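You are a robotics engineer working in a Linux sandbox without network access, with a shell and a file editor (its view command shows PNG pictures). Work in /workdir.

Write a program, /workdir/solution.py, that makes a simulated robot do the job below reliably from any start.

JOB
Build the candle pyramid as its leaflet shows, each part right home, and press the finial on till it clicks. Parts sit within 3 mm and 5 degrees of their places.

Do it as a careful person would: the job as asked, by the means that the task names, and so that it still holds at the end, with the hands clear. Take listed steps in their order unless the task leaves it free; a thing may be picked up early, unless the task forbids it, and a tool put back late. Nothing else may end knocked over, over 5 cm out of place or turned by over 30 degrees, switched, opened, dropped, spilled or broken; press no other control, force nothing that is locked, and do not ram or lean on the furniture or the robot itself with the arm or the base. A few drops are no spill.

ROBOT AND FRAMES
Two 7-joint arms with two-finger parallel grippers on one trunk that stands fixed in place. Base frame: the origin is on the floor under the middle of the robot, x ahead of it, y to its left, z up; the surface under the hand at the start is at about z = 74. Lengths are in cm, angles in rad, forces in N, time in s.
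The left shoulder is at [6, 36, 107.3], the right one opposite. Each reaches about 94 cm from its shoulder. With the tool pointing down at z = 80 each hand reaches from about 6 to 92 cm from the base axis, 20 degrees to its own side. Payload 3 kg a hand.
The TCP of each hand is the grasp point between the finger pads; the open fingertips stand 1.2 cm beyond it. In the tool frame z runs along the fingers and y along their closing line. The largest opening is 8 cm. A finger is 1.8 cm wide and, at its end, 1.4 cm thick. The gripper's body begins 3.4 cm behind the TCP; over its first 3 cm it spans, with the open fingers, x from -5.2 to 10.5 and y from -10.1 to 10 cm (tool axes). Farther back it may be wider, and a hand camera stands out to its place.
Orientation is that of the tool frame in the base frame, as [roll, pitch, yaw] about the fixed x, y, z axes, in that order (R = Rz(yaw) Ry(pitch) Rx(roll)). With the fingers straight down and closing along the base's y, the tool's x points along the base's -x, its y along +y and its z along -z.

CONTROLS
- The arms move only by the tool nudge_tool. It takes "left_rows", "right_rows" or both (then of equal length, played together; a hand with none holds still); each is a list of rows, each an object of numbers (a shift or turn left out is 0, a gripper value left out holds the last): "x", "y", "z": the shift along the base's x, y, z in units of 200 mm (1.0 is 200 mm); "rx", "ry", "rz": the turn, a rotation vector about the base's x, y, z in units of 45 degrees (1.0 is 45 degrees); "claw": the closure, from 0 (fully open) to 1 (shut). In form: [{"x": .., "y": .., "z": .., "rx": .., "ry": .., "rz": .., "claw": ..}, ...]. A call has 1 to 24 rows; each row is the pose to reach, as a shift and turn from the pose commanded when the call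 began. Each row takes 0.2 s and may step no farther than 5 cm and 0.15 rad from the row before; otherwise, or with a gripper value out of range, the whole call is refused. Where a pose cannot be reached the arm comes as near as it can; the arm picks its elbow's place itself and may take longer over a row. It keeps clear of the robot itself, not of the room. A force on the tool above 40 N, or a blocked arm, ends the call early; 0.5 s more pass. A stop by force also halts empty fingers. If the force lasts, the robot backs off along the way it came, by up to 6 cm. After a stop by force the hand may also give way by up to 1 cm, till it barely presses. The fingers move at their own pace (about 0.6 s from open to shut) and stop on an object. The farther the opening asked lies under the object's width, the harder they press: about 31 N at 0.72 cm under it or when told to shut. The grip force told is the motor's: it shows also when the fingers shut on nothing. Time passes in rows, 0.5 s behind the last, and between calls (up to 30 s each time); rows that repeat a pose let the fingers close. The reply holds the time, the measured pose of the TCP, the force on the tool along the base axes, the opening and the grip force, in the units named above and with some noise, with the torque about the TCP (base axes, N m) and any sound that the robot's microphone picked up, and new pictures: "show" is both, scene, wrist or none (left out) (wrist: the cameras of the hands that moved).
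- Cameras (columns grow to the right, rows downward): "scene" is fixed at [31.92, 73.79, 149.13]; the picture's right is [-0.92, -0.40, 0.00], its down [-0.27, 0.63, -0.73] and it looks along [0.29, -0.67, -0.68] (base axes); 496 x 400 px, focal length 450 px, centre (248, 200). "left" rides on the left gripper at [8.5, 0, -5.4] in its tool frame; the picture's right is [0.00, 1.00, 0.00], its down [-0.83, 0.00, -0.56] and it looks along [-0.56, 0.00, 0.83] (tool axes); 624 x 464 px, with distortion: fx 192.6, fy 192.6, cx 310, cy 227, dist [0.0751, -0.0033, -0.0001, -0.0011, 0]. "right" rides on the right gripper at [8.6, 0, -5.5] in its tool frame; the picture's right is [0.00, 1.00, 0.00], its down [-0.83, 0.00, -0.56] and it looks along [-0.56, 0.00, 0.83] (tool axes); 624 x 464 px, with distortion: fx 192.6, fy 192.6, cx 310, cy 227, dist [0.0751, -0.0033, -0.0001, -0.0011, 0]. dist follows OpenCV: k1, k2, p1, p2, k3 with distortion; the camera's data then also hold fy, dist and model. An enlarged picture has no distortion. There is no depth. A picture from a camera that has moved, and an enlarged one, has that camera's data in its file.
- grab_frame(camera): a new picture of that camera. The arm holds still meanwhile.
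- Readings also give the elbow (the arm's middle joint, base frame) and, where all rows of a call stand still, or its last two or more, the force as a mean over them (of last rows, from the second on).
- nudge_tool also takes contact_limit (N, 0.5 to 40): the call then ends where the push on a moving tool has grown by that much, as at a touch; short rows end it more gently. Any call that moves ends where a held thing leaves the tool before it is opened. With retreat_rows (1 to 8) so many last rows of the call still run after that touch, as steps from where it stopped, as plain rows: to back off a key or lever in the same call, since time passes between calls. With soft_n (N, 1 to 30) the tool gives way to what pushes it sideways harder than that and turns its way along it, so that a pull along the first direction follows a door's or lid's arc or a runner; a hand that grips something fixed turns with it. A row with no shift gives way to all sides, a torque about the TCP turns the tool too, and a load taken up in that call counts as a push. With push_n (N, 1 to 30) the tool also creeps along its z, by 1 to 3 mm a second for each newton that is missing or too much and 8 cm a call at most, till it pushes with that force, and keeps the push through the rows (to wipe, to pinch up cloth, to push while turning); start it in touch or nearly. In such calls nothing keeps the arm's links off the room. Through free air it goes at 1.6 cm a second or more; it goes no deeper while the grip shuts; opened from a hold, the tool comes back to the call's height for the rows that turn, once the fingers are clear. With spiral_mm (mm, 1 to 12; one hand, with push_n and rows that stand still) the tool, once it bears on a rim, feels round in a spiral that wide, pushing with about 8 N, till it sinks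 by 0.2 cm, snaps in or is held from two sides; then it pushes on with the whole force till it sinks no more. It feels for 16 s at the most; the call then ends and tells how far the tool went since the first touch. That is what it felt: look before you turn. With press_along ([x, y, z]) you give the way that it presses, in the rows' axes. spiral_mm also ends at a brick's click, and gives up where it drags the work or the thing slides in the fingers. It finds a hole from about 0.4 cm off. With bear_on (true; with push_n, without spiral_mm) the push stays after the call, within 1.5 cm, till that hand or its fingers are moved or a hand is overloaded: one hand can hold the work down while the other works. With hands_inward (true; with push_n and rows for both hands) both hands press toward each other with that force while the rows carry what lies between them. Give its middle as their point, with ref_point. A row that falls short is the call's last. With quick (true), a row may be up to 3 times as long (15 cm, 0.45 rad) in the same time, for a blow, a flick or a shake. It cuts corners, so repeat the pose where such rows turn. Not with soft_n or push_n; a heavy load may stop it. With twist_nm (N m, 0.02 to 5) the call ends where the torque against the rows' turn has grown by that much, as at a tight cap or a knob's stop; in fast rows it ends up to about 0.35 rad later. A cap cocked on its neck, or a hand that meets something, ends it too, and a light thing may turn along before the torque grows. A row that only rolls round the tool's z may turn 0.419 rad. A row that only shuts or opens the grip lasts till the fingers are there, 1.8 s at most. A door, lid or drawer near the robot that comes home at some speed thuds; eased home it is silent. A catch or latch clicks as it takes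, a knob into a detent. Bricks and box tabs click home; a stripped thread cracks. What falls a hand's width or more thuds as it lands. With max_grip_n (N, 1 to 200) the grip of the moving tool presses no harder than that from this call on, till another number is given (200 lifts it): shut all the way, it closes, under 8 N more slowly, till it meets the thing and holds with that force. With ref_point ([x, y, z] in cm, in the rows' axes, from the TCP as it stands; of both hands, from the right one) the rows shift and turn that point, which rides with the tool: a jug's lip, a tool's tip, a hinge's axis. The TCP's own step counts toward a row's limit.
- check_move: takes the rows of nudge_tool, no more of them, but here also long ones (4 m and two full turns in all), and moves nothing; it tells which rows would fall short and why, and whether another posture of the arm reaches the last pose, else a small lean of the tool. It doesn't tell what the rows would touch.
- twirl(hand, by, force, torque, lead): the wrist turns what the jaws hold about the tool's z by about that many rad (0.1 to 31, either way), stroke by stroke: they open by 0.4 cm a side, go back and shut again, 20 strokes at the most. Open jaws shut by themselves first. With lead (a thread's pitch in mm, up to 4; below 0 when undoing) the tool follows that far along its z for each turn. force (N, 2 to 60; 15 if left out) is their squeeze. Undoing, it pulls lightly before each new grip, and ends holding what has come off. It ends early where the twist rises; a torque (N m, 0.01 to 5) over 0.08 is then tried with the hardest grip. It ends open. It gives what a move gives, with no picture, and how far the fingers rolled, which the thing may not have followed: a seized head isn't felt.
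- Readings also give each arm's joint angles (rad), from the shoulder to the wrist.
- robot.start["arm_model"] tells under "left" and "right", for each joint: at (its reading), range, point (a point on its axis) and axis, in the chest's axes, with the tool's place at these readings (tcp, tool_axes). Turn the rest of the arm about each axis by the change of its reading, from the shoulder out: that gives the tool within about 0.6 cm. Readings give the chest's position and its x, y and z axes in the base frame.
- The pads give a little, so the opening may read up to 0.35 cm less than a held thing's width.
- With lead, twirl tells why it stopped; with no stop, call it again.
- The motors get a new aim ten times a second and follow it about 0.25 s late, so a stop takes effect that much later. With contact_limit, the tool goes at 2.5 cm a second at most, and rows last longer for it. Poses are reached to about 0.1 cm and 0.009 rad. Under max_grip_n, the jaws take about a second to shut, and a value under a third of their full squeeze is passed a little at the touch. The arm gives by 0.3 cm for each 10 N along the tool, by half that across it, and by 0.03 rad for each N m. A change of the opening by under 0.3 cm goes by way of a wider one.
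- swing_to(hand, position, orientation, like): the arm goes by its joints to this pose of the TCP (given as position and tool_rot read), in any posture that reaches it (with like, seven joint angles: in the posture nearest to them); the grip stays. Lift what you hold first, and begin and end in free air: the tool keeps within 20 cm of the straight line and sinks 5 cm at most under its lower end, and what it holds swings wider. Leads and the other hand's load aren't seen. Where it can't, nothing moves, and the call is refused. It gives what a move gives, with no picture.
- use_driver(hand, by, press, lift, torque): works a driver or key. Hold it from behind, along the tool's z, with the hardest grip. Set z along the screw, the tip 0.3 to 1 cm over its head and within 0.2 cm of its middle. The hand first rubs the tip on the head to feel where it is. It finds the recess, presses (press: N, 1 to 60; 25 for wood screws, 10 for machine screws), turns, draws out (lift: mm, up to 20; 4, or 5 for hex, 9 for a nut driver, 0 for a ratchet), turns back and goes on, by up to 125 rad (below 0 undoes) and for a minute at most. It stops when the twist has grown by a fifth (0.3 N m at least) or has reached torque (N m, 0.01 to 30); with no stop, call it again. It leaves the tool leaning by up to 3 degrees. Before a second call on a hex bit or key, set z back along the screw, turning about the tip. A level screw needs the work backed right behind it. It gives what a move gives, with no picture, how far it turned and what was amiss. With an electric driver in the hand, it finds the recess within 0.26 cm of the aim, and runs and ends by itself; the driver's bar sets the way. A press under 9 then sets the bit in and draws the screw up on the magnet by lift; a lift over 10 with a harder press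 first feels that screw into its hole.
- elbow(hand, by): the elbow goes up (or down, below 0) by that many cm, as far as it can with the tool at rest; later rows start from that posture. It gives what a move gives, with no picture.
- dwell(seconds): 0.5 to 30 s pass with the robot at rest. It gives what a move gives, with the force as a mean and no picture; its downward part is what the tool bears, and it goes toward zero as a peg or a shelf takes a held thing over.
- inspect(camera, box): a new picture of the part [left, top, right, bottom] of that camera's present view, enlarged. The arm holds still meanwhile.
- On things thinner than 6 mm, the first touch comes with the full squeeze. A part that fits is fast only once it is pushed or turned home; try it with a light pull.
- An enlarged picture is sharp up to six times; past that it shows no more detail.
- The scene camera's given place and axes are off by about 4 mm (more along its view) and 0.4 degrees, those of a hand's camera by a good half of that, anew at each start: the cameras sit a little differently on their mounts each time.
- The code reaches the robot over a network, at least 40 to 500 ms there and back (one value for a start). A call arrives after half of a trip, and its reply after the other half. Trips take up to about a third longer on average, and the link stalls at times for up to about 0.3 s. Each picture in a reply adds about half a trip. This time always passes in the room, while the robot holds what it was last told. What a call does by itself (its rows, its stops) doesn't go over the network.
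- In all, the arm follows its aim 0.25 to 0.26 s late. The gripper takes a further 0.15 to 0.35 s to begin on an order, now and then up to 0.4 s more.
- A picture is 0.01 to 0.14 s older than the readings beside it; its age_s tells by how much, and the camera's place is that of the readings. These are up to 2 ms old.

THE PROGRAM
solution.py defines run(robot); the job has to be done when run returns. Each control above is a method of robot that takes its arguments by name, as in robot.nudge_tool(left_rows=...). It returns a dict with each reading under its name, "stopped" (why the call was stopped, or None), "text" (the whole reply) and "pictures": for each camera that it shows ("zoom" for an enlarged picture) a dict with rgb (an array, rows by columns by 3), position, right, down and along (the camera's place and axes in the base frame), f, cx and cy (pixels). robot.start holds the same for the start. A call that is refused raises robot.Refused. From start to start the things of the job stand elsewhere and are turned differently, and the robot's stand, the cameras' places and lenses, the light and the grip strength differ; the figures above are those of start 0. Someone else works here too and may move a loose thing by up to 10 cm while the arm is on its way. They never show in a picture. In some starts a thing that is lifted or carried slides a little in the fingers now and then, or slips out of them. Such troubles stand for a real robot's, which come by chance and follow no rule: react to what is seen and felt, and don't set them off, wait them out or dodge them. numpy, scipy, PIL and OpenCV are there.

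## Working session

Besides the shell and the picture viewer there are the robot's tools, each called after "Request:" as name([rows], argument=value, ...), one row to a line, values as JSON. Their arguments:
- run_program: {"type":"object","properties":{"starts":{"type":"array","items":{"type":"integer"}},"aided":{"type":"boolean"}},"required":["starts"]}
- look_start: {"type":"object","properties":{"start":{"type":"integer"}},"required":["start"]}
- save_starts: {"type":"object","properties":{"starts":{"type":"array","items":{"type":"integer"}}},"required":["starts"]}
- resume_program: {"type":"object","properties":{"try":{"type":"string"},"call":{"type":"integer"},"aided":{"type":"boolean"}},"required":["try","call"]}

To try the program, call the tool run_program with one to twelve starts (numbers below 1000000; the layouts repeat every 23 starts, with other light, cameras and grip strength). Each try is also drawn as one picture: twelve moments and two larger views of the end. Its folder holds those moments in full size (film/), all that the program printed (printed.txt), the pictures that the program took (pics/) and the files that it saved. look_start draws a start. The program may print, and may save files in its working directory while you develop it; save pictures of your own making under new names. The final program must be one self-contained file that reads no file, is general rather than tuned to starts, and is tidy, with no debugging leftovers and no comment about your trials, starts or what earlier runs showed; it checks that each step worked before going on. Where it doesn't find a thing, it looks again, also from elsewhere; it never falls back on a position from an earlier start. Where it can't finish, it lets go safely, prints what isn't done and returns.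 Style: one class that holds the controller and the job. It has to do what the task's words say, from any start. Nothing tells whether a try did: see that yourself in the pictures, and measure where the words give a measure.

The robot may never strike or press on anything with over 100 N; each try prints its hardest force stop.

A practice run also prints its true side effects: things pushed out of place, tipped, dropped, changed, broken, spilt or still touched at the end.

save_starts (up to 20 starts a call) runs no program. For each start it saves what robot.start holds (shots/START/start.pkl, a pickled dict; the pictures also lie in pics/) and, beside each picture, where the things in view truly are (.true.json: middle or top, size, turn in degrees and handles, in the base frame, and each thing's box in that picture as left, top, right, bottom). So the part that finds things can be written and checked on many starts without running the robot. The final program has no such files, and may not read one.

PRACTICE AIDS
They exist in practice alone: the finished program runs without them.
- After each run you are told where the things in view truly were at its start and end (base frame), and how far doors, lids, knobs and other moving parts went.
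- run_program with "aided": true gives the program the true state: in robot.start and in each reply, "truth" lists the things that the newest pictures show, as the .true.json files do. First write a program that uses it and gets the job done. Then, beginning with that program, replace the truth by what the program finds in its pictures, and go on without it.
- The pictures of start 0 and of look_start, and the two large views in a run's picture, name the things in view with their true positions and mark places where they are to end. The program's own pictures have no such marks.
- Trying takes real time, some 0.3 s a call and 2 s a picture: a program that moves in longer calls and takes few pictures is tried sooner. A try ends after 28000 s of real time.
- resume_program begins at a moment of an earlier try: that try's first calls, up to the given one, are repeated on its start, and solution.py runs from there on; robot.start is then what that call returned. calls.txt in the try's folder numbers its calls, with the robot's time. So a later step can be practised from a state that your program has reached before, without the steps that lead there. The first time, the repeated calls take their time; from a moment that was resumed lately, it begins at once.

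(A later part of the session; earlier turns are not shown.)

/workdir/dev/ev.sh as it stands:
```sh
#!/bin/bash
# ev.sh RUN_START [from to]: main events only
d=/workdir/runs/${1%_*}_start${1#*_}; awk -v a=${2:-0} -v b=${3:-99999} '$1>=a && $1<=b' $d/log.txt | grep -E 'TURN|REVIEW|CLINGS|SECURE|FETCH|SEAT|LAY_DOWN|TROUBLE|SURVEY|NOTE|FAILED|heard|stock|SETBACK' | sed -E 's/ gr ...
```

Request:
run_program(starts=[161,162,163,164,165,166,167,168,169,170,171,172])

```text
start 161: the program ran to its end; ended at 1219 s after 703 calls; force stops 0; side effects: none; picture: runs/029_start161/film.png
truly, at the start (base frame, cm): pyramid base middle [66.0, 10.0, 76.6], turned -90.0 degrees; turntable middle [64.7, 42.2, 83.4], turned -71.0 degrees; wooden fir tree middle [63.1, 23.9, 77.0], turned -2.0 degrees; wooden toadstool middle [49.3, 40.0, 77.2], turned 90.0 degrees; wooden acorn middle [51.1, 17.4, 76.6], turned 68.0 degrees; candle middle [77.3, 46.9, 78.1], turned -93.0 degrees; candle middle [77.0, 41.4, 78.1], turned -93.0 degrees; candle middle [76.6, 35.9, 78.1], turned -93.0 degrees; candle middle [76.3, 30.4, 78.1], turned -93.0 degrees; turned pillar middle [63.8, 31.2, 81.9], turned -93.0 degrees; turned pillar middle [69.8, 30.8, 81.9], turned -93.0 degrees; bridge bar middle [73.9, -27.9, 75.6], turned 132.0 degrees; vane hub middle [60.1, -41.6, 74.9], turned 46.0 degrees; vane middle [46.1, -18.8, 75.1], turned -138.0 degrees; vane middle [56.2, -12.5, 76.7], turned -90.0 degrees; vane middle [71.8, -12.4, 75.6], turned 156.0 degrees
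truly, at the end (base frame, cm): pyramid base middle [66.0, 10.0, 76.6], turned -90.0 degrees; turntable middle [66.0, 10.0, 84.9], turned 47.0 degrees; wooden fir tree middle [66.8, 13.9, 80.2], turned 85.0 degrees; wooden toadstool middle [62.2, 8.8, 79.5], turned -115.0 degrees; wooden acorn middle [69.0, 7.3, 79.8], turned 109.0 degrees; candle middle [59.4, 15.6, 79.6], turned 105.0 degrees; candle middle [59.3, 4.5, 79.6], turned 89.0 degrees; candle middle [72.5, 4.4, 79.6], turned 117.0 degrees; candle middle [72.6, 15.6, 79.6], turned -57.0 degrees; turned pillar middle [66.0, 17.8, 81.7], turned -129.0 degrees; turned pillar middle [66.0, 2.2, 81.7], turned 151.0 degrees; bridge bar middle [66.0, 10.0, 87.9], turned -90.0 degrees; vane hub middle [66.0, 10.0, 91.4], turned -176.0 degrees; vane middle [69.1, 16.3, 92.3], turned 64.0 degrees; vane middle [73.0, 10.4, 92.3], turned 4.0 degrees; vane middle [59.0, 9.6, 92.3], turned -176.0 degrees
The pyramid is built.
t 1219 cpu 194

start 162: the program ran to its end; ended at 981 s after 651 calls; force stops 0; side effects: none; picture: runs/029_start162/film.png
truly, at the start (base frame, cm): pyramid base middle [67.2, 9.6, 76.6], turned -91.0 degrees; turntable middle [63.4, 39.3, 83.4], turned -95.0 degrees; wooden fir tree middle [47.1, 49.6, 77.0], turned -73.0 degrees; wooden toadstool middle [49.7, 17.2, 76.3], turned -28.0 degrees; wooden acorn middle [52.3, 10.3, 76.6], turned 67.0 degrees; candle middle [79.0, 46.7, 78.1], turned -92.0 degrees; candle middle [78.9, 41.2, 78.1], turned -92.0 degrees; candle middle [78.7, 35.7, 78.1], turned -92.0 degrees; candle middle [78.6, 30.2, 78.1], turned -92.0 degrees; turned pillar middle [66.1, 30.6, 81.9], turned -92.0 degrees; turned pillar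 middle [72.1, 30.4, 81.9], turned -92.0 degrees; bridge bar middle [70.7, -23.8, 75.6], turned 3.0 degrees; vane hub middle [57.1, -25.8, 75.8], turned -174.0 degrees; vane middle [51.6, -12.3, 76.7], turned -87.0 degrees; vane middle [56.8, -12.0, 76.7], turned -87.0 degrees; vane middle [61.9, -11.7, 76.7], turned -87.0 degrees
truly, at the end (base frame, cm): pyramid base middle [67.2, 9.7, 76.6], turned -91.0 degrees; turntable middle [67.2, 9.7, 84.9], turned 179.0 degrees; wooden fir tree middle [63.7, 7.8, 80.2], turned 147.0 degrees; wooden toadstool middle [70.7, 7.6, 79.5], turned -28.0 degrees; wooden acorn middle [67.3, 13.7, 79.8], turned 75.0 degrees; candle middle [60.8, 15.4, 79.6], turned 103.0 degrees; candle middle [60.5, 4.3, 79.6], turned -45.0 degrees; candle middle [73.6, 4.0, 79.6], turned 118.0 degrees; candle middle [73.9, 15.0, 79.6], turned -151.0 degrees; turned pillar middle [67.4, 17.5, 81.7], turned 46.0 degrees; turned pillar middle [67.0, 1.8, 81.7], turned 149.0 degrees; bridge bar middle [67.2, 9.7, 87.9], turned 88.0 degrees; vane hub middle [67.2, 9.7, 91.4], turned 52.0 degrees; vane middle [71.6, 15.2, 92.3], turned 52.0 degrees; vane middle [74.2, 8.7, 92.3], turned -8.0 degrees; vane middle [69.8, 3.2, 92.3], turned -68.0 degrees
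The pyramid is built.
t 981 cpu 142

start 163: the program ran to its end; ended at 1098 s after 666 calls; force stops 1, the hardest at 40 N; side effects: none; picture: runs/029_start163/film.png
truly, at the start (base frame, cm): pyramid base middle [64.7, 9.3, 76.6], turned -169.0 degrees; turntable middle [93.3, 25.7, 82.5], turned 149.0 degrees; wooden fir tree middle [45.1, 31.9, 77.0], turned 121.0 degrees; wooden toadstool middle [64.5, 38.1, 77.2], turned 115.0 degrees; wooden acorn middle [69.8, 40.0, 77.5], turned -37.0 degrees; candle middle [76.0, 46.0, 78.1], turned -90.0 degrees; candle middle [76.0, 40.5, 78.1], turned -90.0 degrees; candle middle [76.0, 35.0, 78.1], turned -90.0 degrees; candle middle [76.0, 29.5, 78.1], turned -90.0 degrees; turned pillar middle [63.5, 29.5, 81.9], turned -90.0 degrees; turned pillar middle [69.5, 29.5, 81.9], turned -90.0 degrees; bridge bar middle [72.9, -32.9, 75.3], turned 143.0 degrees; vane hub middle [54.7, -36.4, 74.9], turned 50.0 degrees; vane middle [51.0, -12.5, 76.7], turned -90.0 degrees; vane middle [56.2, -12.5, 76.7], turned -90.0 degrees; vane middle [61.4, -12.5, 76.7], turned -90.0 degrees
truly, at the end (base frame, cm): pyramid base middle [64.7, 9.3, 76.6], turned -169.0 degrees; turntable middle [64.7, 9.3, 84.9], turned -52.0 degrees; wooden fir tree middle [61.5, 6.8, 80.2], turned 101.0 degrees; wooden toadstool middle [68.4, 7.8, 79.5], turned 4.0 degrees; wooden acorn middle [64.2, 13.2, 79.8], turned -122.0 degrees; candle middle [58.1, 14.8, 79.6], turned 177.0 degrees; candle middle [71.3, 3.8, 79.6], turned -4.0 degrees; candle middle [68.9, 16.8, 79.6], turned -48.0 degrees; candle middle [60.5, 1.8, 79.6], turned -105.0 degrees; turned pillar middle [72.4, 10.7, 81.7], turned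 -107.0 degrees; turned pillar middle [57.0, 7.9, 81.7], turned 82.0 degrees; bridge bar middle [64.7, 9.3, 87.9], turned 11.0 degrees; vane hub middle [64.7, 9.2, 91.4], turned 35.0 degrees; vane middle [70.4, 13.2, 92.3], turned 35.0 degrees; vane middle [64.1, 16.2, 92.3], turned 95.0 degrees; vane middle [71.0, 6.3, 92.3], turned -25.0 degrees
The pyramid is built.
t 1098 cpu 173

start 164: the program ran to its end; ended at 1318 s after 700 calls; force stops 0; side effects: none; picture: runs/029_start164/film.png
truly, at the start (base frame, cm): pyramid base middle [66.2, 6.4, 76.6], turned -83.0 degrees; turntable middle [65.5, 37.5, 83.4], turned -90.0 degrees; wooden fir tree middle [52.6, 44.7, 77.9], turned 31.0 degrees; wooden toadstool middle [83.6, 35.9, 75.3], turned 114.0 degrees; wooden acorn middle [56.3, 22.8, 77.5], turned 116.0 degrees; candle middle [76.0, 41.0, 78.1], turned -90.0 degrees; candle middle [76.0, 35.5, 78.1], turned -90.0 degrees; candle middle [76.0, 30.0, 78.1], turned -90.0 degrees; candle middle [76.0, 24.5, 78.1], turned -90.0 degrees; turned pillar middle [63.5, 24.5, 81.9], turned -90.0 degrees; turned pillar middle [69.5, 24.5, 81.9], turned -90.0 degrees; bridge bar middle [69.5, -30.0, 75.6], turned 0.0 degrees; vane hub middle [66.3, -46.4, 74.9], turned -124.0 degrees; vane middle [48.4, -2.0, 74.7], turned -73.0 degrees; vane middle [56.2, -17.5, 76.7], turned -90.0 degrees; vane middle [61.4, -17.5, 76.7], turned -90.0 degrees
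truly, at the end (base frame, cm): pyramid base middle [66.2, 6.4, 76.6], turned -83.0 degrees; turntable middle [66.2, 6.4, 84.9], turned 7.0 degrees; wooden fir tree middle [62.5, 8.0, 80.2], turned -48.0 degrees; wooden toadstool middle [66.7, 2.4, 79.5], turned -128.0 degrees; wooden acorn middle [69.3, 8.8, 79.8], turned 28.0 degrees; candle middle [58.9, 11.0, 79.6], turned 176.0 degrees; candle middle [73.4, 1.7, 79.6], turned -112.0 degrees; candle middle [72.0, 12.7, 79.6], turned 82.0 degrees; candle middle [60.4, 0.0, 79.6], turned -113.0 degrees; turned pillar middle [65.2, 14.1, 81.7], turned 109.0 degrees; turned pillar middle [67.2, -1.3, 81.7], turned -113.0 degrees; bridge bar middle [66.3, 6.4, 87.9], turned 97.0 degrees; vane hub middle [66.2, 6.4, 91.4], turned 58.0 degrees; vane middle [59.2, 6.6, 92.3], turned 178.0 degrees; vane middle [69.9, 12.4, 92.3], turned 58.0 degrees; vane middle [73.2, 6.2, 92.3], turned -2.0 degrees
Setback: the bridge bar is not where it was expected
The pyramid is built.
t 1318 cpu 420

start 165: the program ran to its end; ended at 1668 s after 791 calls; force stops 0; side effects: none; picture: runs/029_start165/film.png
truly, at the start (base frame, cm): pyramid base middle [70.4, 8.8, 76.6], turned -86.0 degrees; turntable middle [65.6, 43.1, 83.4], turned -14.0 degrees; wooden fir tree middle [54.9, 32.8, 77.9], turned 13.0 degrees; wooden toadstool middle [87.2, 34.5, 76.3], turned 76.0 degrees; wooden acorn middle [90.4, 25.9, 76.6], turned 58.0 degrees; candle middle [81.0, 46.0, 78.1], turned -90.0 degrees; candle middle [81.0, 40.5, 78.1], turned -90.0 degrees; candle middle [81.0, 35.0, 78.1], turned -90.0 degrees; candle middle [81.0, 29.5, 78.1], turned -90.0 degrees; turned pillar middle [68.5, 29.5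, 81.9], turned -90.0 degrees; turned pillar middle [74.5, 29.5, 81.9], turned -90.0 degrees; bridge bar middle [75.7, -24.8, 75.6], turned 21.0 degrees; vane hub middle [61.1, -35.4, 74.9], turned -142.0 degrees; vane middle [55.5, -16.6, 75.6], turned -92.0 degrees; vane middle [61.2, -12.5, 76.7], turned -90.0 degrees; vane middle [50.8, 16.5, 74.7], turned 69.0 degrees
truly, at the end (base frame, cm): pyramid base middle [70.4, 8.8, 76.6], turned -86.0 degrees; turntable middle [70.4, 8.8, 84.9], turned -162.0 degrees; wooden fir tree middle [67.7, 5.8, 80.2], turned 128.0 degrees; wooden toadstool middle [74.3, 8.0, 79.5], turned -143.0 degrees; wooden acorn middle [69.2, 12.6, 79.8], turned -56.0 degrees; candle middle [77.3, 3.7, 79.6], turned 122.0 degrees; candle middle [63.5, 13.9, 79.6], turned -98.0 degrees; candle middle [76.6, 14.8, 79.6], turned -27.0 degrees; candle middle [64.2, 2.9, 79.6], turned -11.0 degrees; turned pillar middle [70.9, 1.0, 81.7], turned -28.0 degrees; turned pillar middle [69.9, 16.6, 81.7], turned -148.0 degrees; bridge bar middle [70.4, 8.8, 87.9], turned 93.0 degrees; vane hub middle [70.4, 8.8, 91.4], turned -40.0 degrees; vane middle [77.0, 11.2, 92.3], turned 20.0 degrees; vane middle [75.8, 4.3, 92.3], turned -40.0 degrees; vane middle [65.1, 13.3, 92.3], turned 140.0 degrees
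The pyramid is built.
t 1668 cpu 417

start 166: the program ran to its end; ended at 1634 s after 917 calls; force stops 1, the hardest at 40 N; side effects: none; picture: runs/029_start166/film.png
truly, at the start (base frame, cm): pyramid base middle [75.1, -0.2, 76.6], turned 93.0 degrees; turntable middle [92.9, 25.5, 82.5], turned -61.0 degrees; wooden fir tree middle [54.3, 6.9, 77.0], turned -39.0 degrees; wooden toadstool middle [54.5, 17.3, 77.2], turned -51.0 degrees; wooden acorn middle [76.4, 30.4, 77.5], turned 85.0 degrees; candle middle [81.0, 36.0, 78.1], turned -90.0 degrees; candle middle [81.0, 30.5, 78.1], turned -90.0 degrees; candle middle [81.0, 25.0, 78.1], turned -90.0 degrees; candle middle [81.0, 19.5, 78.1], turned -90.0 degrees; turned pillar middle [68.5, 19.5, 81.9], turned -90.0 degrees; turned pillar middle [74.5, 19.5, 81.9], turned -90.0 degrees; bridge bar middle [74.5, -35.0, 75.6], turned 0.0 degrees; vane hub middle [66.6, -43.7, 74.9], turned 167.0 degrees; vane middle [53.7, -26.9, 75.2], turned 169.0 degrees; vane middle [50.8, -4.8, 74.5], turned 145.0 degrees; vane middle [55.7, -40.0, 75.0], turned -35.0 degrees
truly, at the end (base frame, cm): pyramid base middle [75.1, -0.2, 76.6], turned 93.0 degrees; turntable middle [75.1, -0.2, 84.9], turned 106.0 degrees; wooden fir tree middle [74.2, -4.0, 80.2], turned -85.0 degrees; wooden toadstool middle [79.0, 1.0, 79.5], turned -152.0 degrees; wooden acorn middle [72.2, 2.6, 79.8], turned 124.0 degrees; candle middle [81.9, -5.4, 79.6], turned 142.0 degrees; candle middle [81.4, 5.6, 79.6], turned 155.0 degrees; candle middle [68.3, 5.1, 79.6], turned -87.0 degrees; candle middle [68.8, -6.0, 79.6], turned 117.0 degrees; turned pillar middle [75.5, -8.0, 81.7], turned -86.0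 degrees; turned pillar middle [74.7, 7.6, 81.7], turned -132.0 degrees; bridge bar middle [75.1, -0.2, 87.9], turned 93.0 degrees; vane hub middle [75.1, -0.2, 91.4], turned -146.0 degrees; vane middle [81.4, -3.3, 92.3], turned -26.0 degrees; vane middle [75.5, -7.2, 92.3], turned -86.0 degrees; vane middle [74.6, 6.8, 92.4], turned 94.0 degrees
Setback: the right arm was stopped on its way
Setback: no grip brings the vane home
Setback: no grip brings the vane home
CUT stuck
t 1634 cpu 399

start 167: the program ran to its end; ended at 1631 s after 792 calls; force stops 0; side effects: none; picture: runs/029_start167/film.png
truly, at the start (base frame, cm): pyramid base middle [62.8, 15.6, 76.6], turned -178.0 degrees; turntable middle [70.5, 47.5, 83.4], turned -90.0 degrees; wooden fir tree middle [72.2, 60.6, 77.0], turned -120.0 degrees; wooden toadstool middle [91.2, 54.7, 76.3], turned 97.0 degrees; wooden acorn middle [57.4, 41.5, 77.5], turned 132.0 degrees; candle middle [81.0, 51.0, 78.1], turned -90.0 degrees; candle middle [81.0, 45.5, 78.1], turned -90.0 degrees; candle middle [81.0, 40.0, 78.1], turned -90.0 degrees; candle middle [81.0, 34.5, 78.1], turned -90.0 degrees; turned pillar middle [68.5, 34.5, 81.9], turned -90.0 degrees; turned pillar middle [74.5, 34.5, 81.9], turned -90.0 degrees; bridge bar middle [78.6, -24.9, 75.6], turned 48.0 degrees; vane hub middle [54.6, -25.4, 75.7], turned 111.0 degrees; vane middle [56.0, -7.5, 76.7], turned -90.0 degrees; vane middle [63.1, -11.5, 75.6], turned 66.0 degrees; vane middle [91.3, 17.9, 74.7], turned -22.0 degrees
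truly, at the end (base frame, cm): pyramid base middle [62.8, 15.6, 76.6], turned -178.0 degrees; turntable middle [62.8, 15.6, 84.9], turned -87.0 degrees; wooden fir tree middle [64.6, 19.2, 80.2], turned 27.0 degrees; wooden toadstool middle [58.8, 15.4, 79.5], turned 61.0 degrees; wooden acorn middle [65.0, 12.3, 79.8], turned -34.0 degrees; candle middle [68.1, 22.3, 79.6], turned 151.0 degrees; candle middle [57.1, 22.0, 79.6], turned -11.0 degrees; candle middle [57.5, 8.9, 79.6], turned 31.0 degrees; candle middle [68.4, 9.1, 79.6], turned -134.0 degrees; turned pillar middle [70.6, 15.8, 81.7], turned 58.0 degrees; turned pillar middle [55.0, 15.4, 81.7], turned 79.0 degrees; bridge bar middle [62.8, 15.6, 87.9], turned -178.0 degrees; vane hub middle [62.8, 15.6, 91.4], turned -87.0 degrees; vane middle [56.9, 11.8, 92.3], turned -147.0 degrees; vane middle [56.6, 18.8, 92.3], turned 153.0 degrees; vane middle [68.7, 19.4, 92.3], turned 33.0 degrees
The pyramid is built.
t 1631 cpu 463

start 168: the program ran to its end; ended at 1822 s after 932 calls; force stops 0; side effects: none; picture: runs/029_start168/film.png
truly, at the start (base frame, cm): pyramid base middle [76.2, 1.7, 76.6], turned -87.0 degrees; turntable middle [69.9, 31.7, 83.4], turned -157.0 degrees; wooden fir tree middle [62.9, 46.3, 77.0], turned 55.0 degrees; wooden toadstool middle [59.1, 11.7, 75.3], turned 15.0 degrees; wooden acorn middle [60.0, 2.9, 76.6], turned 79.0 degrees; candle middle [86.0, 36.0, 78.1], turned -90.0 degrees; candle middle [86.0, 30.5, 78.1], turned -90.0 degrees; candle middle [86.0, 25.0, 78.1], turned -90.0 degrees; candle middle [86.0, 19.5, 78.1], turned -90.0 degrees; turned pillar middle [73.5, 19.5, 81.9], turned -90.0 degrees; turned pillar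 middle [79.5, 19.5, 81.9], turned -90.0 degrees; bridge bar middle [60.1, -40.5, 75.6], turned -91.0 degrees; vane hub middle [81.3, -48.7, 74.9], turned -42.0 degrees; vane middle [61.0, -22.5, 76.7], turned -90.0 degrees; vane middle [66.2, -22.5, 76.7], turned -90.0 degrees; vane middle [71.4, -22.5, 76.7], turned -90.0 degrees
truly, at the end (base frame, cm): pyramid base middle [76.1, 1.6, 76.6], turned -86.0 degrees; turntable middle [76.1, 1.6, 84.9], turned 50.0 degrees; wooden fir tree middle [72.4, 0.2, 80.2], turned 37.0 degrees; wooden toadstool middle [79.1, -0.9, 79.5], turned -51.0 degrees; wooden acorn middle [76.8, 5.6, 79.8], turned 88.0 degrees; candle middle [83.1, -3.5, 79.6], turned -180.0 degrees; candle middle [82.3, 7.6, 79.6], turned -70.0 degrees; candle middle [70.0, -4.4, 79.6], turned -83.0 degrees; candle middle [69.1, 6.6, 79.6], turned -92.0 degrees; turned pillar middle [75.5, 9.3, 81.7], turned -114.0 degrees; turned pillar middle [76.7, -6.2, 81.7], turned 63.0 degrees; bridge bar middle [76.1, 1.5, 87.9], turned -86.0 degrees; vane hub middle [76.1, 1.6, 91.4], turned 78.0 degrees; vane middle [77.5, 8.5, 92.3], turned 78.0 degrees; vane middle [81.3, -3.0, 92.3], turned -42.0 degrees; vane middle [69.5, -0.5, 92.3], turned -162.0 degrees
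Setback: the hub slipped out of the fingers
Setback: the vane slipped out of the fingers
The pyramid is built.
t 1822 cpu 321

start 169: the program ran to its end; ended at 1325 s after 750 calls; force stops 0; side effects: none; picture: runs/029_start169/film.png
truly, at the start (base frame, cm): pyramid base middle [58.2, 5.9, 76.6], turned -88.0 degrees; turntable middle [61.1, 39.4, 83.4], turned 66.0 degrees; wooden fir tree middle [55.0, 20.6, 77.9], turned 8.0 degrees; wooden toadstool middle [84.2, 18.2, 76.3], turned -75.0 degrees; wooden acorn middle [43.3, 30.3, 76.6], turned 14.0 degrees; candle middle [76.0, 41.0, 78.1], turned -90.0 degrees; candle middle [76.0, 35.5, 78.1], turned -90.0 degrees; candle middle [76.0, 30.0, 78.1], turned -90.0 degrees; candle middle [76.0, 24.5, 78.1], turned -90.0 degrees; turned pillar middle [63.5, 24.5, 81.9], turned -90.0 degrees; turned pillar middle [69.5, 24.5, 81.9], turned -90.0 degrees; bridge bar middle [62.3, -39.4, 75.3], turned 72.0 degrees; vane hub middle [50.4, -32.1, 75.8], turned -78.0 degrees; vane middle [48.0, -19.4, 75.3], turned 105.0 degrees; vane middle [56.2, -17.5, 76.7], turned -90.0 degrees; vane middle [61.4, -17.5, 76.7], turned -90.0 degrees
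truly, at the end (base frame, cm): pyramid base middle [58.2, 5.9, 76.6], turned -88.0 degrees; turntable middle [58.2, 5.9, 84.9], turned 33.0 degrees; wooden fir tree middle [60.0, 9.5, 80.2], turned -72.0 degrees; wooden toadstool middle [54.2, 5.7, 79.5], turned -21.0 degrees; wooden acorn middle [60.4, 2.5, 79.8], turned 20.0 degrees; candle middle [51.4, 11.2, 79.6], turned -147.0 degrees; candle middle [51.8, 0.2, 79.6], turned -118.0 degrees; candle middle [64.6, 11.6, 79.6], turned 138.0 degrees; candle middle [65.0, 0.6, 79.6], turned -44.0 degrees; turned pillar middle [57.9, 13.7, 81.7], turned 34.0 degrees; turned pillar middle [58.4, -1.9, 81.7], turned -44.0 degrees; bridge bar middle [58.2, 5.9, 87.9], turned -88.0 degrees; vane hub middle [58.2, 5.9, 91.4], turned -66.0 degrees; vane middle [55.4, 12.3, 92.3], turned 114.0 degrees; vane middle [65.2, 5.2, 92.3], turned -6.0 degrees; vane middle [51.2, 6.7, 92.3], turned 174.0 degrees
The pyramid is built.
t 1325 cpu 238

start 170: the program ran to its end; ended at 1309 s after 743 calls; force stops 0; side effects: none; picture: runs/029_start170/film.png
truly, at the start (base frame, cm): pyramid base middle [66.0, 5.0, 76.6], turned -90.0 degrees; turntable middle [65.5, 37.5, 83.4], turned -90.0 degrees; wooden fir tree middle [56.4, 48.8, 77.0], turned 9.0 degrees; wooden toadstool middle [50.8, 8.2, 76.3], turned -74.0 degrees; wooden acorn middle [52.0, -4.4, 76.6], turned 88.0 degrees; candle middle [76.0, 41.0, 78.1], turned -90.0 degrees; candle middle [76.0, 35.5, 78.1], turned -90.0 degrees; candle middle [76.0, 30.0, 78.1], turned -90.0 degrees; candle middle [76.0, 24.5, 78.1], turned -90.0 degrees; turned pillar middle [63.5, 24.5, 81.9], turned -90.0 degrees; turned pillar middle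 [69.5, 24.5, 81.9], turned -90.0 degrees; bridge bar middle [67.1, -29.3, 75.6], turned 179.0 degrees; vane hub middle [48.6, -28.6, 75.8], turned 75.0 degrees; vane middle [85.1, 1.5, 74.7], turned 6.0 degrees; vane middle [56.2, -17.5, 76.7], turned -90.0 degrees; vane middle [61.4, -17.5, 76.7], turned -90.0 degrees
truly, at the end (base frame, cm): pyramid base middle [66.0, 5.0, 76.6], turned -90.0 degrees; turntable middle [66.0, 5.0, 84.9], turned -45.0 degrees; wooden fir tree middle [63.2, 2.2, 80.2], turned -15.0 degrees; wooden toadstool middle [69.8, 4.0, 79.5], turned -134.0 degrees; wooden acorn middle [64.9, 8.9, 79.8], turned 55.0 degrees; candle middle [59.5, 10.6, 79.6], turned 119.0 degrees; candle middle [59.4, -0.5, 79.6], turned -33.0 degrees; candle middle [72.6, -0.6, 79.6], turned -179.0 degrees; candle middle [72.7, 10.6, 79.6], turned -61.0 degrees; turned pillar middle [66.0, 12.8, 81.7], turned -99.0 degrees; turned pillar middle [66.0, -2.8, 81.7], turned 41.0 degrees; bridge bar middle [66.0, 5.0, 87.9], turned -90.0 degrees; vane hub middle [66.0, 5.0, 91.4], turned 60.0 degrees; vane middle [62.5, 11.1, 92.3], turned 120.0 degrees; vane middle [69.5, 11.1, 92.3], turned 60.0 degrees; vane middle [59.0, 5.1, 92.3], turned 180.0 degrees
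The pyramid is built.
t 1309 cpu 208

start 171: the program ran to its end; ended at 1308 s after 785 calls; force stops 0; side effects: none; picture: runs/029_start171/film.png
truly, at the start (base frame, cm): pyramid base middle [66.0, 10.0, 76.6], turned -90.0 degrees; turntable middle [64.3, 43.6, 83.4], turned -2.0 degrees; wooden fir tree middle [49.4, 45.2, 77.9], turned -42.0 degrees; wooden toadstool middle [87.9, 37.1, 76.3], turned 75.0 degrees; wooden acorn middle [58.4, 33.0, 77.5], turned -150.0 degrees; candle middle [76.0, 46.0, 78.1], turned -90.0 degrees; candle middle [76.0, 40.5, 78.1], turned -90.0 degrees; candle middle [76.0, 35.0, 78.1], turned -90.0 degrees; candle middle [76.0, 29.5, 78.1], turned -90.0 degrees; turned pillar middle [63.5, 29.5, 81.9], turned -90.0 degrees; turned pillar middle [69.5, 29.5, 81.9], turned -90.0 degrees; bridge bar middle [69.5, -25.0, 75.6], turned 0.0 degrees; vane hub middle [51.3, -36.2, 74.9], turned 88.0 degrees; vane middle [66.3, -34.9, 74.7], turned -148.0 degrees; vane middle [45.3, 1.6, 74.5], turned -149.0 degrees; vane middle [61.4, -12.5, 76.7], turned -90.0 degrees
truly, at the end (base frame, cm): pyramid base middle [66.0, 10.0, 76.6], turned -90.0 degrees; turntable middle [66.0, 10.0, 84.9], turned 178.0 degrees; wooden fir tree middle [66.2, 14.0, 80.2], turned 39.0 degrees; wooden toadstool middle [62.5, 8.1, 79.5], turned 44.0 degrees; wooden acorn middle [69.4, 7.9, 79.8], turned -49.0 degrees; candle middle [59.4, 15.5, 79.6], turned 14.0 degrees; candle middle [59.4, 4.5, 79.6], turned -59.0 degrees; candle middle [72.6, 4.5, 79.6], turned -60.0 degrees; candle middle [72.6, 15.6, 79.6], turned -45.0 degrees; turned pillar middle [66.0, 17.8, 81.7], turned 0.0 degrees; turned pillar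 middle [66.0, 2.3, 81.7], turned -180.0 degrees; bridge bar middle [66.0, 10.0, 87.9], turned 90.0 degrees; vane hub middle [66.0, 10.0, 91.4], turned 164.0 degrees; vane middle [71.1, 14.9, 92.3], turned 44.0 degrees; vane middle [59.3, 12.0, 92.3], turned 164.0 degrees; vane middle [61.0, 5.2, 92.3], turned -136.0 degrees
Setback: the vane is not where it was expected
The pyramid is built.
t 1308 cpu 236

start 172: the program ran to its end; ended at 1406 s after 808 calls; force stops 0; side effects: none; picture: runs/029_start172/film.png
truly, at the start (base frame, cm): pyramid base middle [65.6, -3.4, 76.6], turned -89.0 degrees; turntable middle [60.2, 27.8, 83.4], turned -74.0 degrees; wooden fir tree middle [49.5, 3.3, 75.0], turned 173.0 degrees; wooden toadstool middle [51.7, 14.5, 77.2], turned -169.0 degrees; wooden acorn middle [59.0, 39.9, 76.6], turned -73.0 degrees; candle middle [76.0, 31.0, 78.1], turned -90.0 degrees; candle middle [76.0, 25.5, 78.1], turned -90.0 degrees; candle middle [76.0, 20.0, 78.1], turned -90.0 degrees; candle middle [76.0, 14.5, 78.1], turned -90.0 degrees; turned pillar middle [63.5, 14.5, 81.9], turned -90.0 degrees; turned pillar middle [69.5, 14.5, 81.9], turned -90.0 degrees; bridge bar middle [45.4, -31.8, 74.7], turned 92.0 degrees; vane hub middle [55.3, -54.2, 74.9], turned 121.0 degrees; vane middle [49.2, -7.9, 74.7], turned -104.0 degrees; vane middle [56.2, -27.5, 76.7], turned -90.0 degrees; vane middle [61.4, -27.5, 76.7], turned -90.0 degrees
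truly, at the end (base frame, cm): pyramid base middle [65.5, -3.4, 76.6], turned -89.0 degrees; turntable middle [65.5, -3.4, 84.9], turned -105.0 degrees; wooden fir tree middle [66.6, -7.3, 80.2], turned -45.0 degrees; wooden toadstool middle [68.3, -0.5, 79.5], turned -178.0 degrees; wooden acorn middle [61.6, -2.4, 79.8], turned 28.0 degrees; candle middle [72.2, -8.8, 79.6], turned 1.0 degrees; candle middle [58.8, 1.9, 79.6], turned -49.0 degrees; candle middle [59.0, -9.1, 79.6], turned 47.0 degrees; candle middle [72.0, 2.2, 79.6], turned -88.0 degrees; turned pillar middle [65.3, 4.4, 81.7], turned -91.0 degrees; turned pillar middle [65.7, -11.2, 81.7], turned 152.0 degrees; bridge bar middle [65.5, -3.4, 87.9], turned 91.0 degrees; vane hub middle [65.5, -3.4, 91.4], turned -51.0 degrees; vane middle [58.6, -4.4, 92.3], turned -171.0 degrees; vane middle [63.0, -9.9, 92.3], turned -111.0 degrees; vane middle [72.4, -2.3, 92.3], turned 9.0 degrees
Setback: the hub slipped out of the fingers
The pyramid is built.
t 1406 cpu 457
```

```bash
cd /workdir; dev/ev.sh 029_166 | tail -60
```

```text
 689.6 SEAT pillar right cost 0.0 seat 0  goal (75.55 -7.84 74.74 | 0.0 -0.0 62.8)
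 718.5   NOTE pillar 0 off [0.05 0.05 0.02] 0.1 deg
 718.5 FETCH bridge bar right cost 2.2 seat 0  goal (75.16 -0.20 87.17 | 0.0 0.0 92.7)
 739.7 SEAT bridge bar right cost 4.5 seat 0  goal (75.16 -0.20 87.17 | 0.0 0.0 92.7)
 774.3   NOTE bridge bar 0 off [-0.01  0.04  0.01] 0.2 deg
 774.3 FETCH hub right cost 0.6 seat 0  goal (75.27 -0.17 90.41 | -0.2 -0.2 4.2)
 795.9 SEAT hub right cost 0.1 seat 0  goal (75.27 -0.17 90.41 | -0.2 0.2 94.2)
 834.1   NOTE hub 0 off [-0.03  0.   -0.  ] 0.1 deg
 834.1 FETCH vane right cost 4.7 seat 1  goal (73.41 0.65 92.26 | 0.1 0.1 154.2)
 852.1 LAY_DOWN vane right cost 10.3 seat None  goal (62.56 -33.89 76.04 | -37.0 8.0 0.0)
 868.7 FETCH vane right cost 1.8 seat 2  goal (73.55 -1.34 92.26 | 0.1 -0.0 -145.8)
 885.4 SEAT vane right cost 1.2 seat 2  goal (73.55 -1.34 92.26 | 0.1 -0.0 -145.8)
 904.0   NOTE vane 2 off [0. 0. 0.] 0.0 deg
 904.0 FETCH vane left cost 4.7 seat 3  goal (75.31 -2.26 92.24 | 1.8 0.9 -85.7)
 932.1 SEAT vane left cost 1.2 seat 3  goal (75.31 -2.26 92.24 | 1.8 0.9 -85.7)
 955.3   NOTE vane 3 off [0. 0. 0.] 0.0 deg
 955.3 FETCH vane right cost 4.2 seat 1  goal (73.31 0.71 92.26 | -2.5 0.8 156.2)
 976.4 SEAT vane right cost 1.2 seat 1  goal (73.31 0.71 92.26 | -2.5 0.8 156.2)
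1008.2   NOTE vane 1 off [0. 0. 0.] 0.0 deg
1008.2 FETCH vane right cost 8.8 seat 5  goal (76.82 0.91 92.40 | 0.7 -1.9 36.0)
1029.3 LAY_DOWN vane right cost 10.7 seat None  goal (68.69 -29.86 76.04 | -37.0 8.0 180.0)
1045.3 FETCH vane right cost 4.7 seat 4  goal (77.03 -1.08 92.34 | 2.0 -0.4 -24.0)
1065.2 LAY_DOWN vane right cost 11.1 seat None  goal (68.70 -26.14 76.01 | -33.0 8.0 180.0)
1082.8 FETCH vane right cost 4.7 seat 4  goal (77.03 -1.08 92.34 | 2.0 -0.4 -24.0)
1097.0 SEAT vane right cost 1.3 seat 4  goal (77.03 -1.08 92.34 | 2.0 -0.4 -24.0)
1118.3   NOTE vane 4 off [0. 0. 0.] 0.0 deg
1118.3 FETCH vane right cost 2.5 seat 0  goal (75.02 1.78 92.36 | -1.1 -1.3 95.7)
1131.5 FETCH vane right cost 2.0 seat 0  goal (75.02 1.78 92.36 | -1.1 -1.3 95.7)
1145.9 SEAT vane right cost 1.4 seat 0  goal (75.02 1.78 92.36 | -1.1 -1.3 95.7)
1167.6   NOTE vane 0 off [0. 0. 0.] 0.0 deg
1167.6 TURN vane tray left -0 cost 7.0
1178.7 FETCH vane right cost 17.3 seat None  goal (60.05 -23.79 75.93 | -16.0 8.0 -90.0)
1197.4 TURN vane tray left 0 cost 7.0
1226.0 FETCH vane right cost 15.6 seat None  goal (60.05 -23.79 75.96 | -16.0 8.0 -90.0)
1250.4 LAY_DOWN vane right cost 14.9 seat None  goal (60.05 -23.79 75.96 | -16.0 8.0 -90.0)
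1270.0   CLINGS vane [0.29 0.11 0.38]
1276.0 FETCH vane right cost 5.1 seat 5  goal (76.79 0.92 92.36 | 1.1 -1.5 36.8)
1296.2 LAY_DOWN vane right cost 11.2 seat None  goal (66.19 -24.86 76.05 | -37.0 8.0 180.0)
1321.5 FETCH vane right cost 5.2 seat 5  goal (76.79 0.92 92.36 | 1.1 -1.5 36.8)
1340.0 TROUBLE ('the right arm was stopped on its way')
1340.0 SETBACK ('the right arm was stopped on its way') 
1342.4 LAY_DOWN vane right cost 10.5 seat None aside goal (59.99 -23.80 75.98 | -22.0 8.0 -90.0)
1359.7 SURVEY
1400.5 REVIEW
1400.5 stock#268 missing []
1400.5 FETCH vane right cost 5.4 seat 5  goal (76.76 1.05 92.14 | 0.0 0.0 37.9)
1422.3 SEAT vane right cost 2.0 seat 5  goal (76.76 1.05 92.14 | 0.0 0.0 37.9)
1502.7   NOTE vane None off [0. 0. 0.] 0.0 deg
1519.6 REVIEW
1519.6 SETBACK ('no grip brings the vane home') 
1519.6 SURVEY
1576.8 REVIEW
1576.8 stock#318 missing []
1576.8   NOTE vane None off [0. 0. 0.] 0.0 deg
1576.8 SETBACK ('no grip brings the vane home') 
1576.8 SURVEY
1633.7 REVIEW
1633.7 stock#342 missing []
1633.7   NOTE vane None off [0. 0. 0.] 0.0 deg
1633.7 SETBACK ('no grip brings the vane home') 
```

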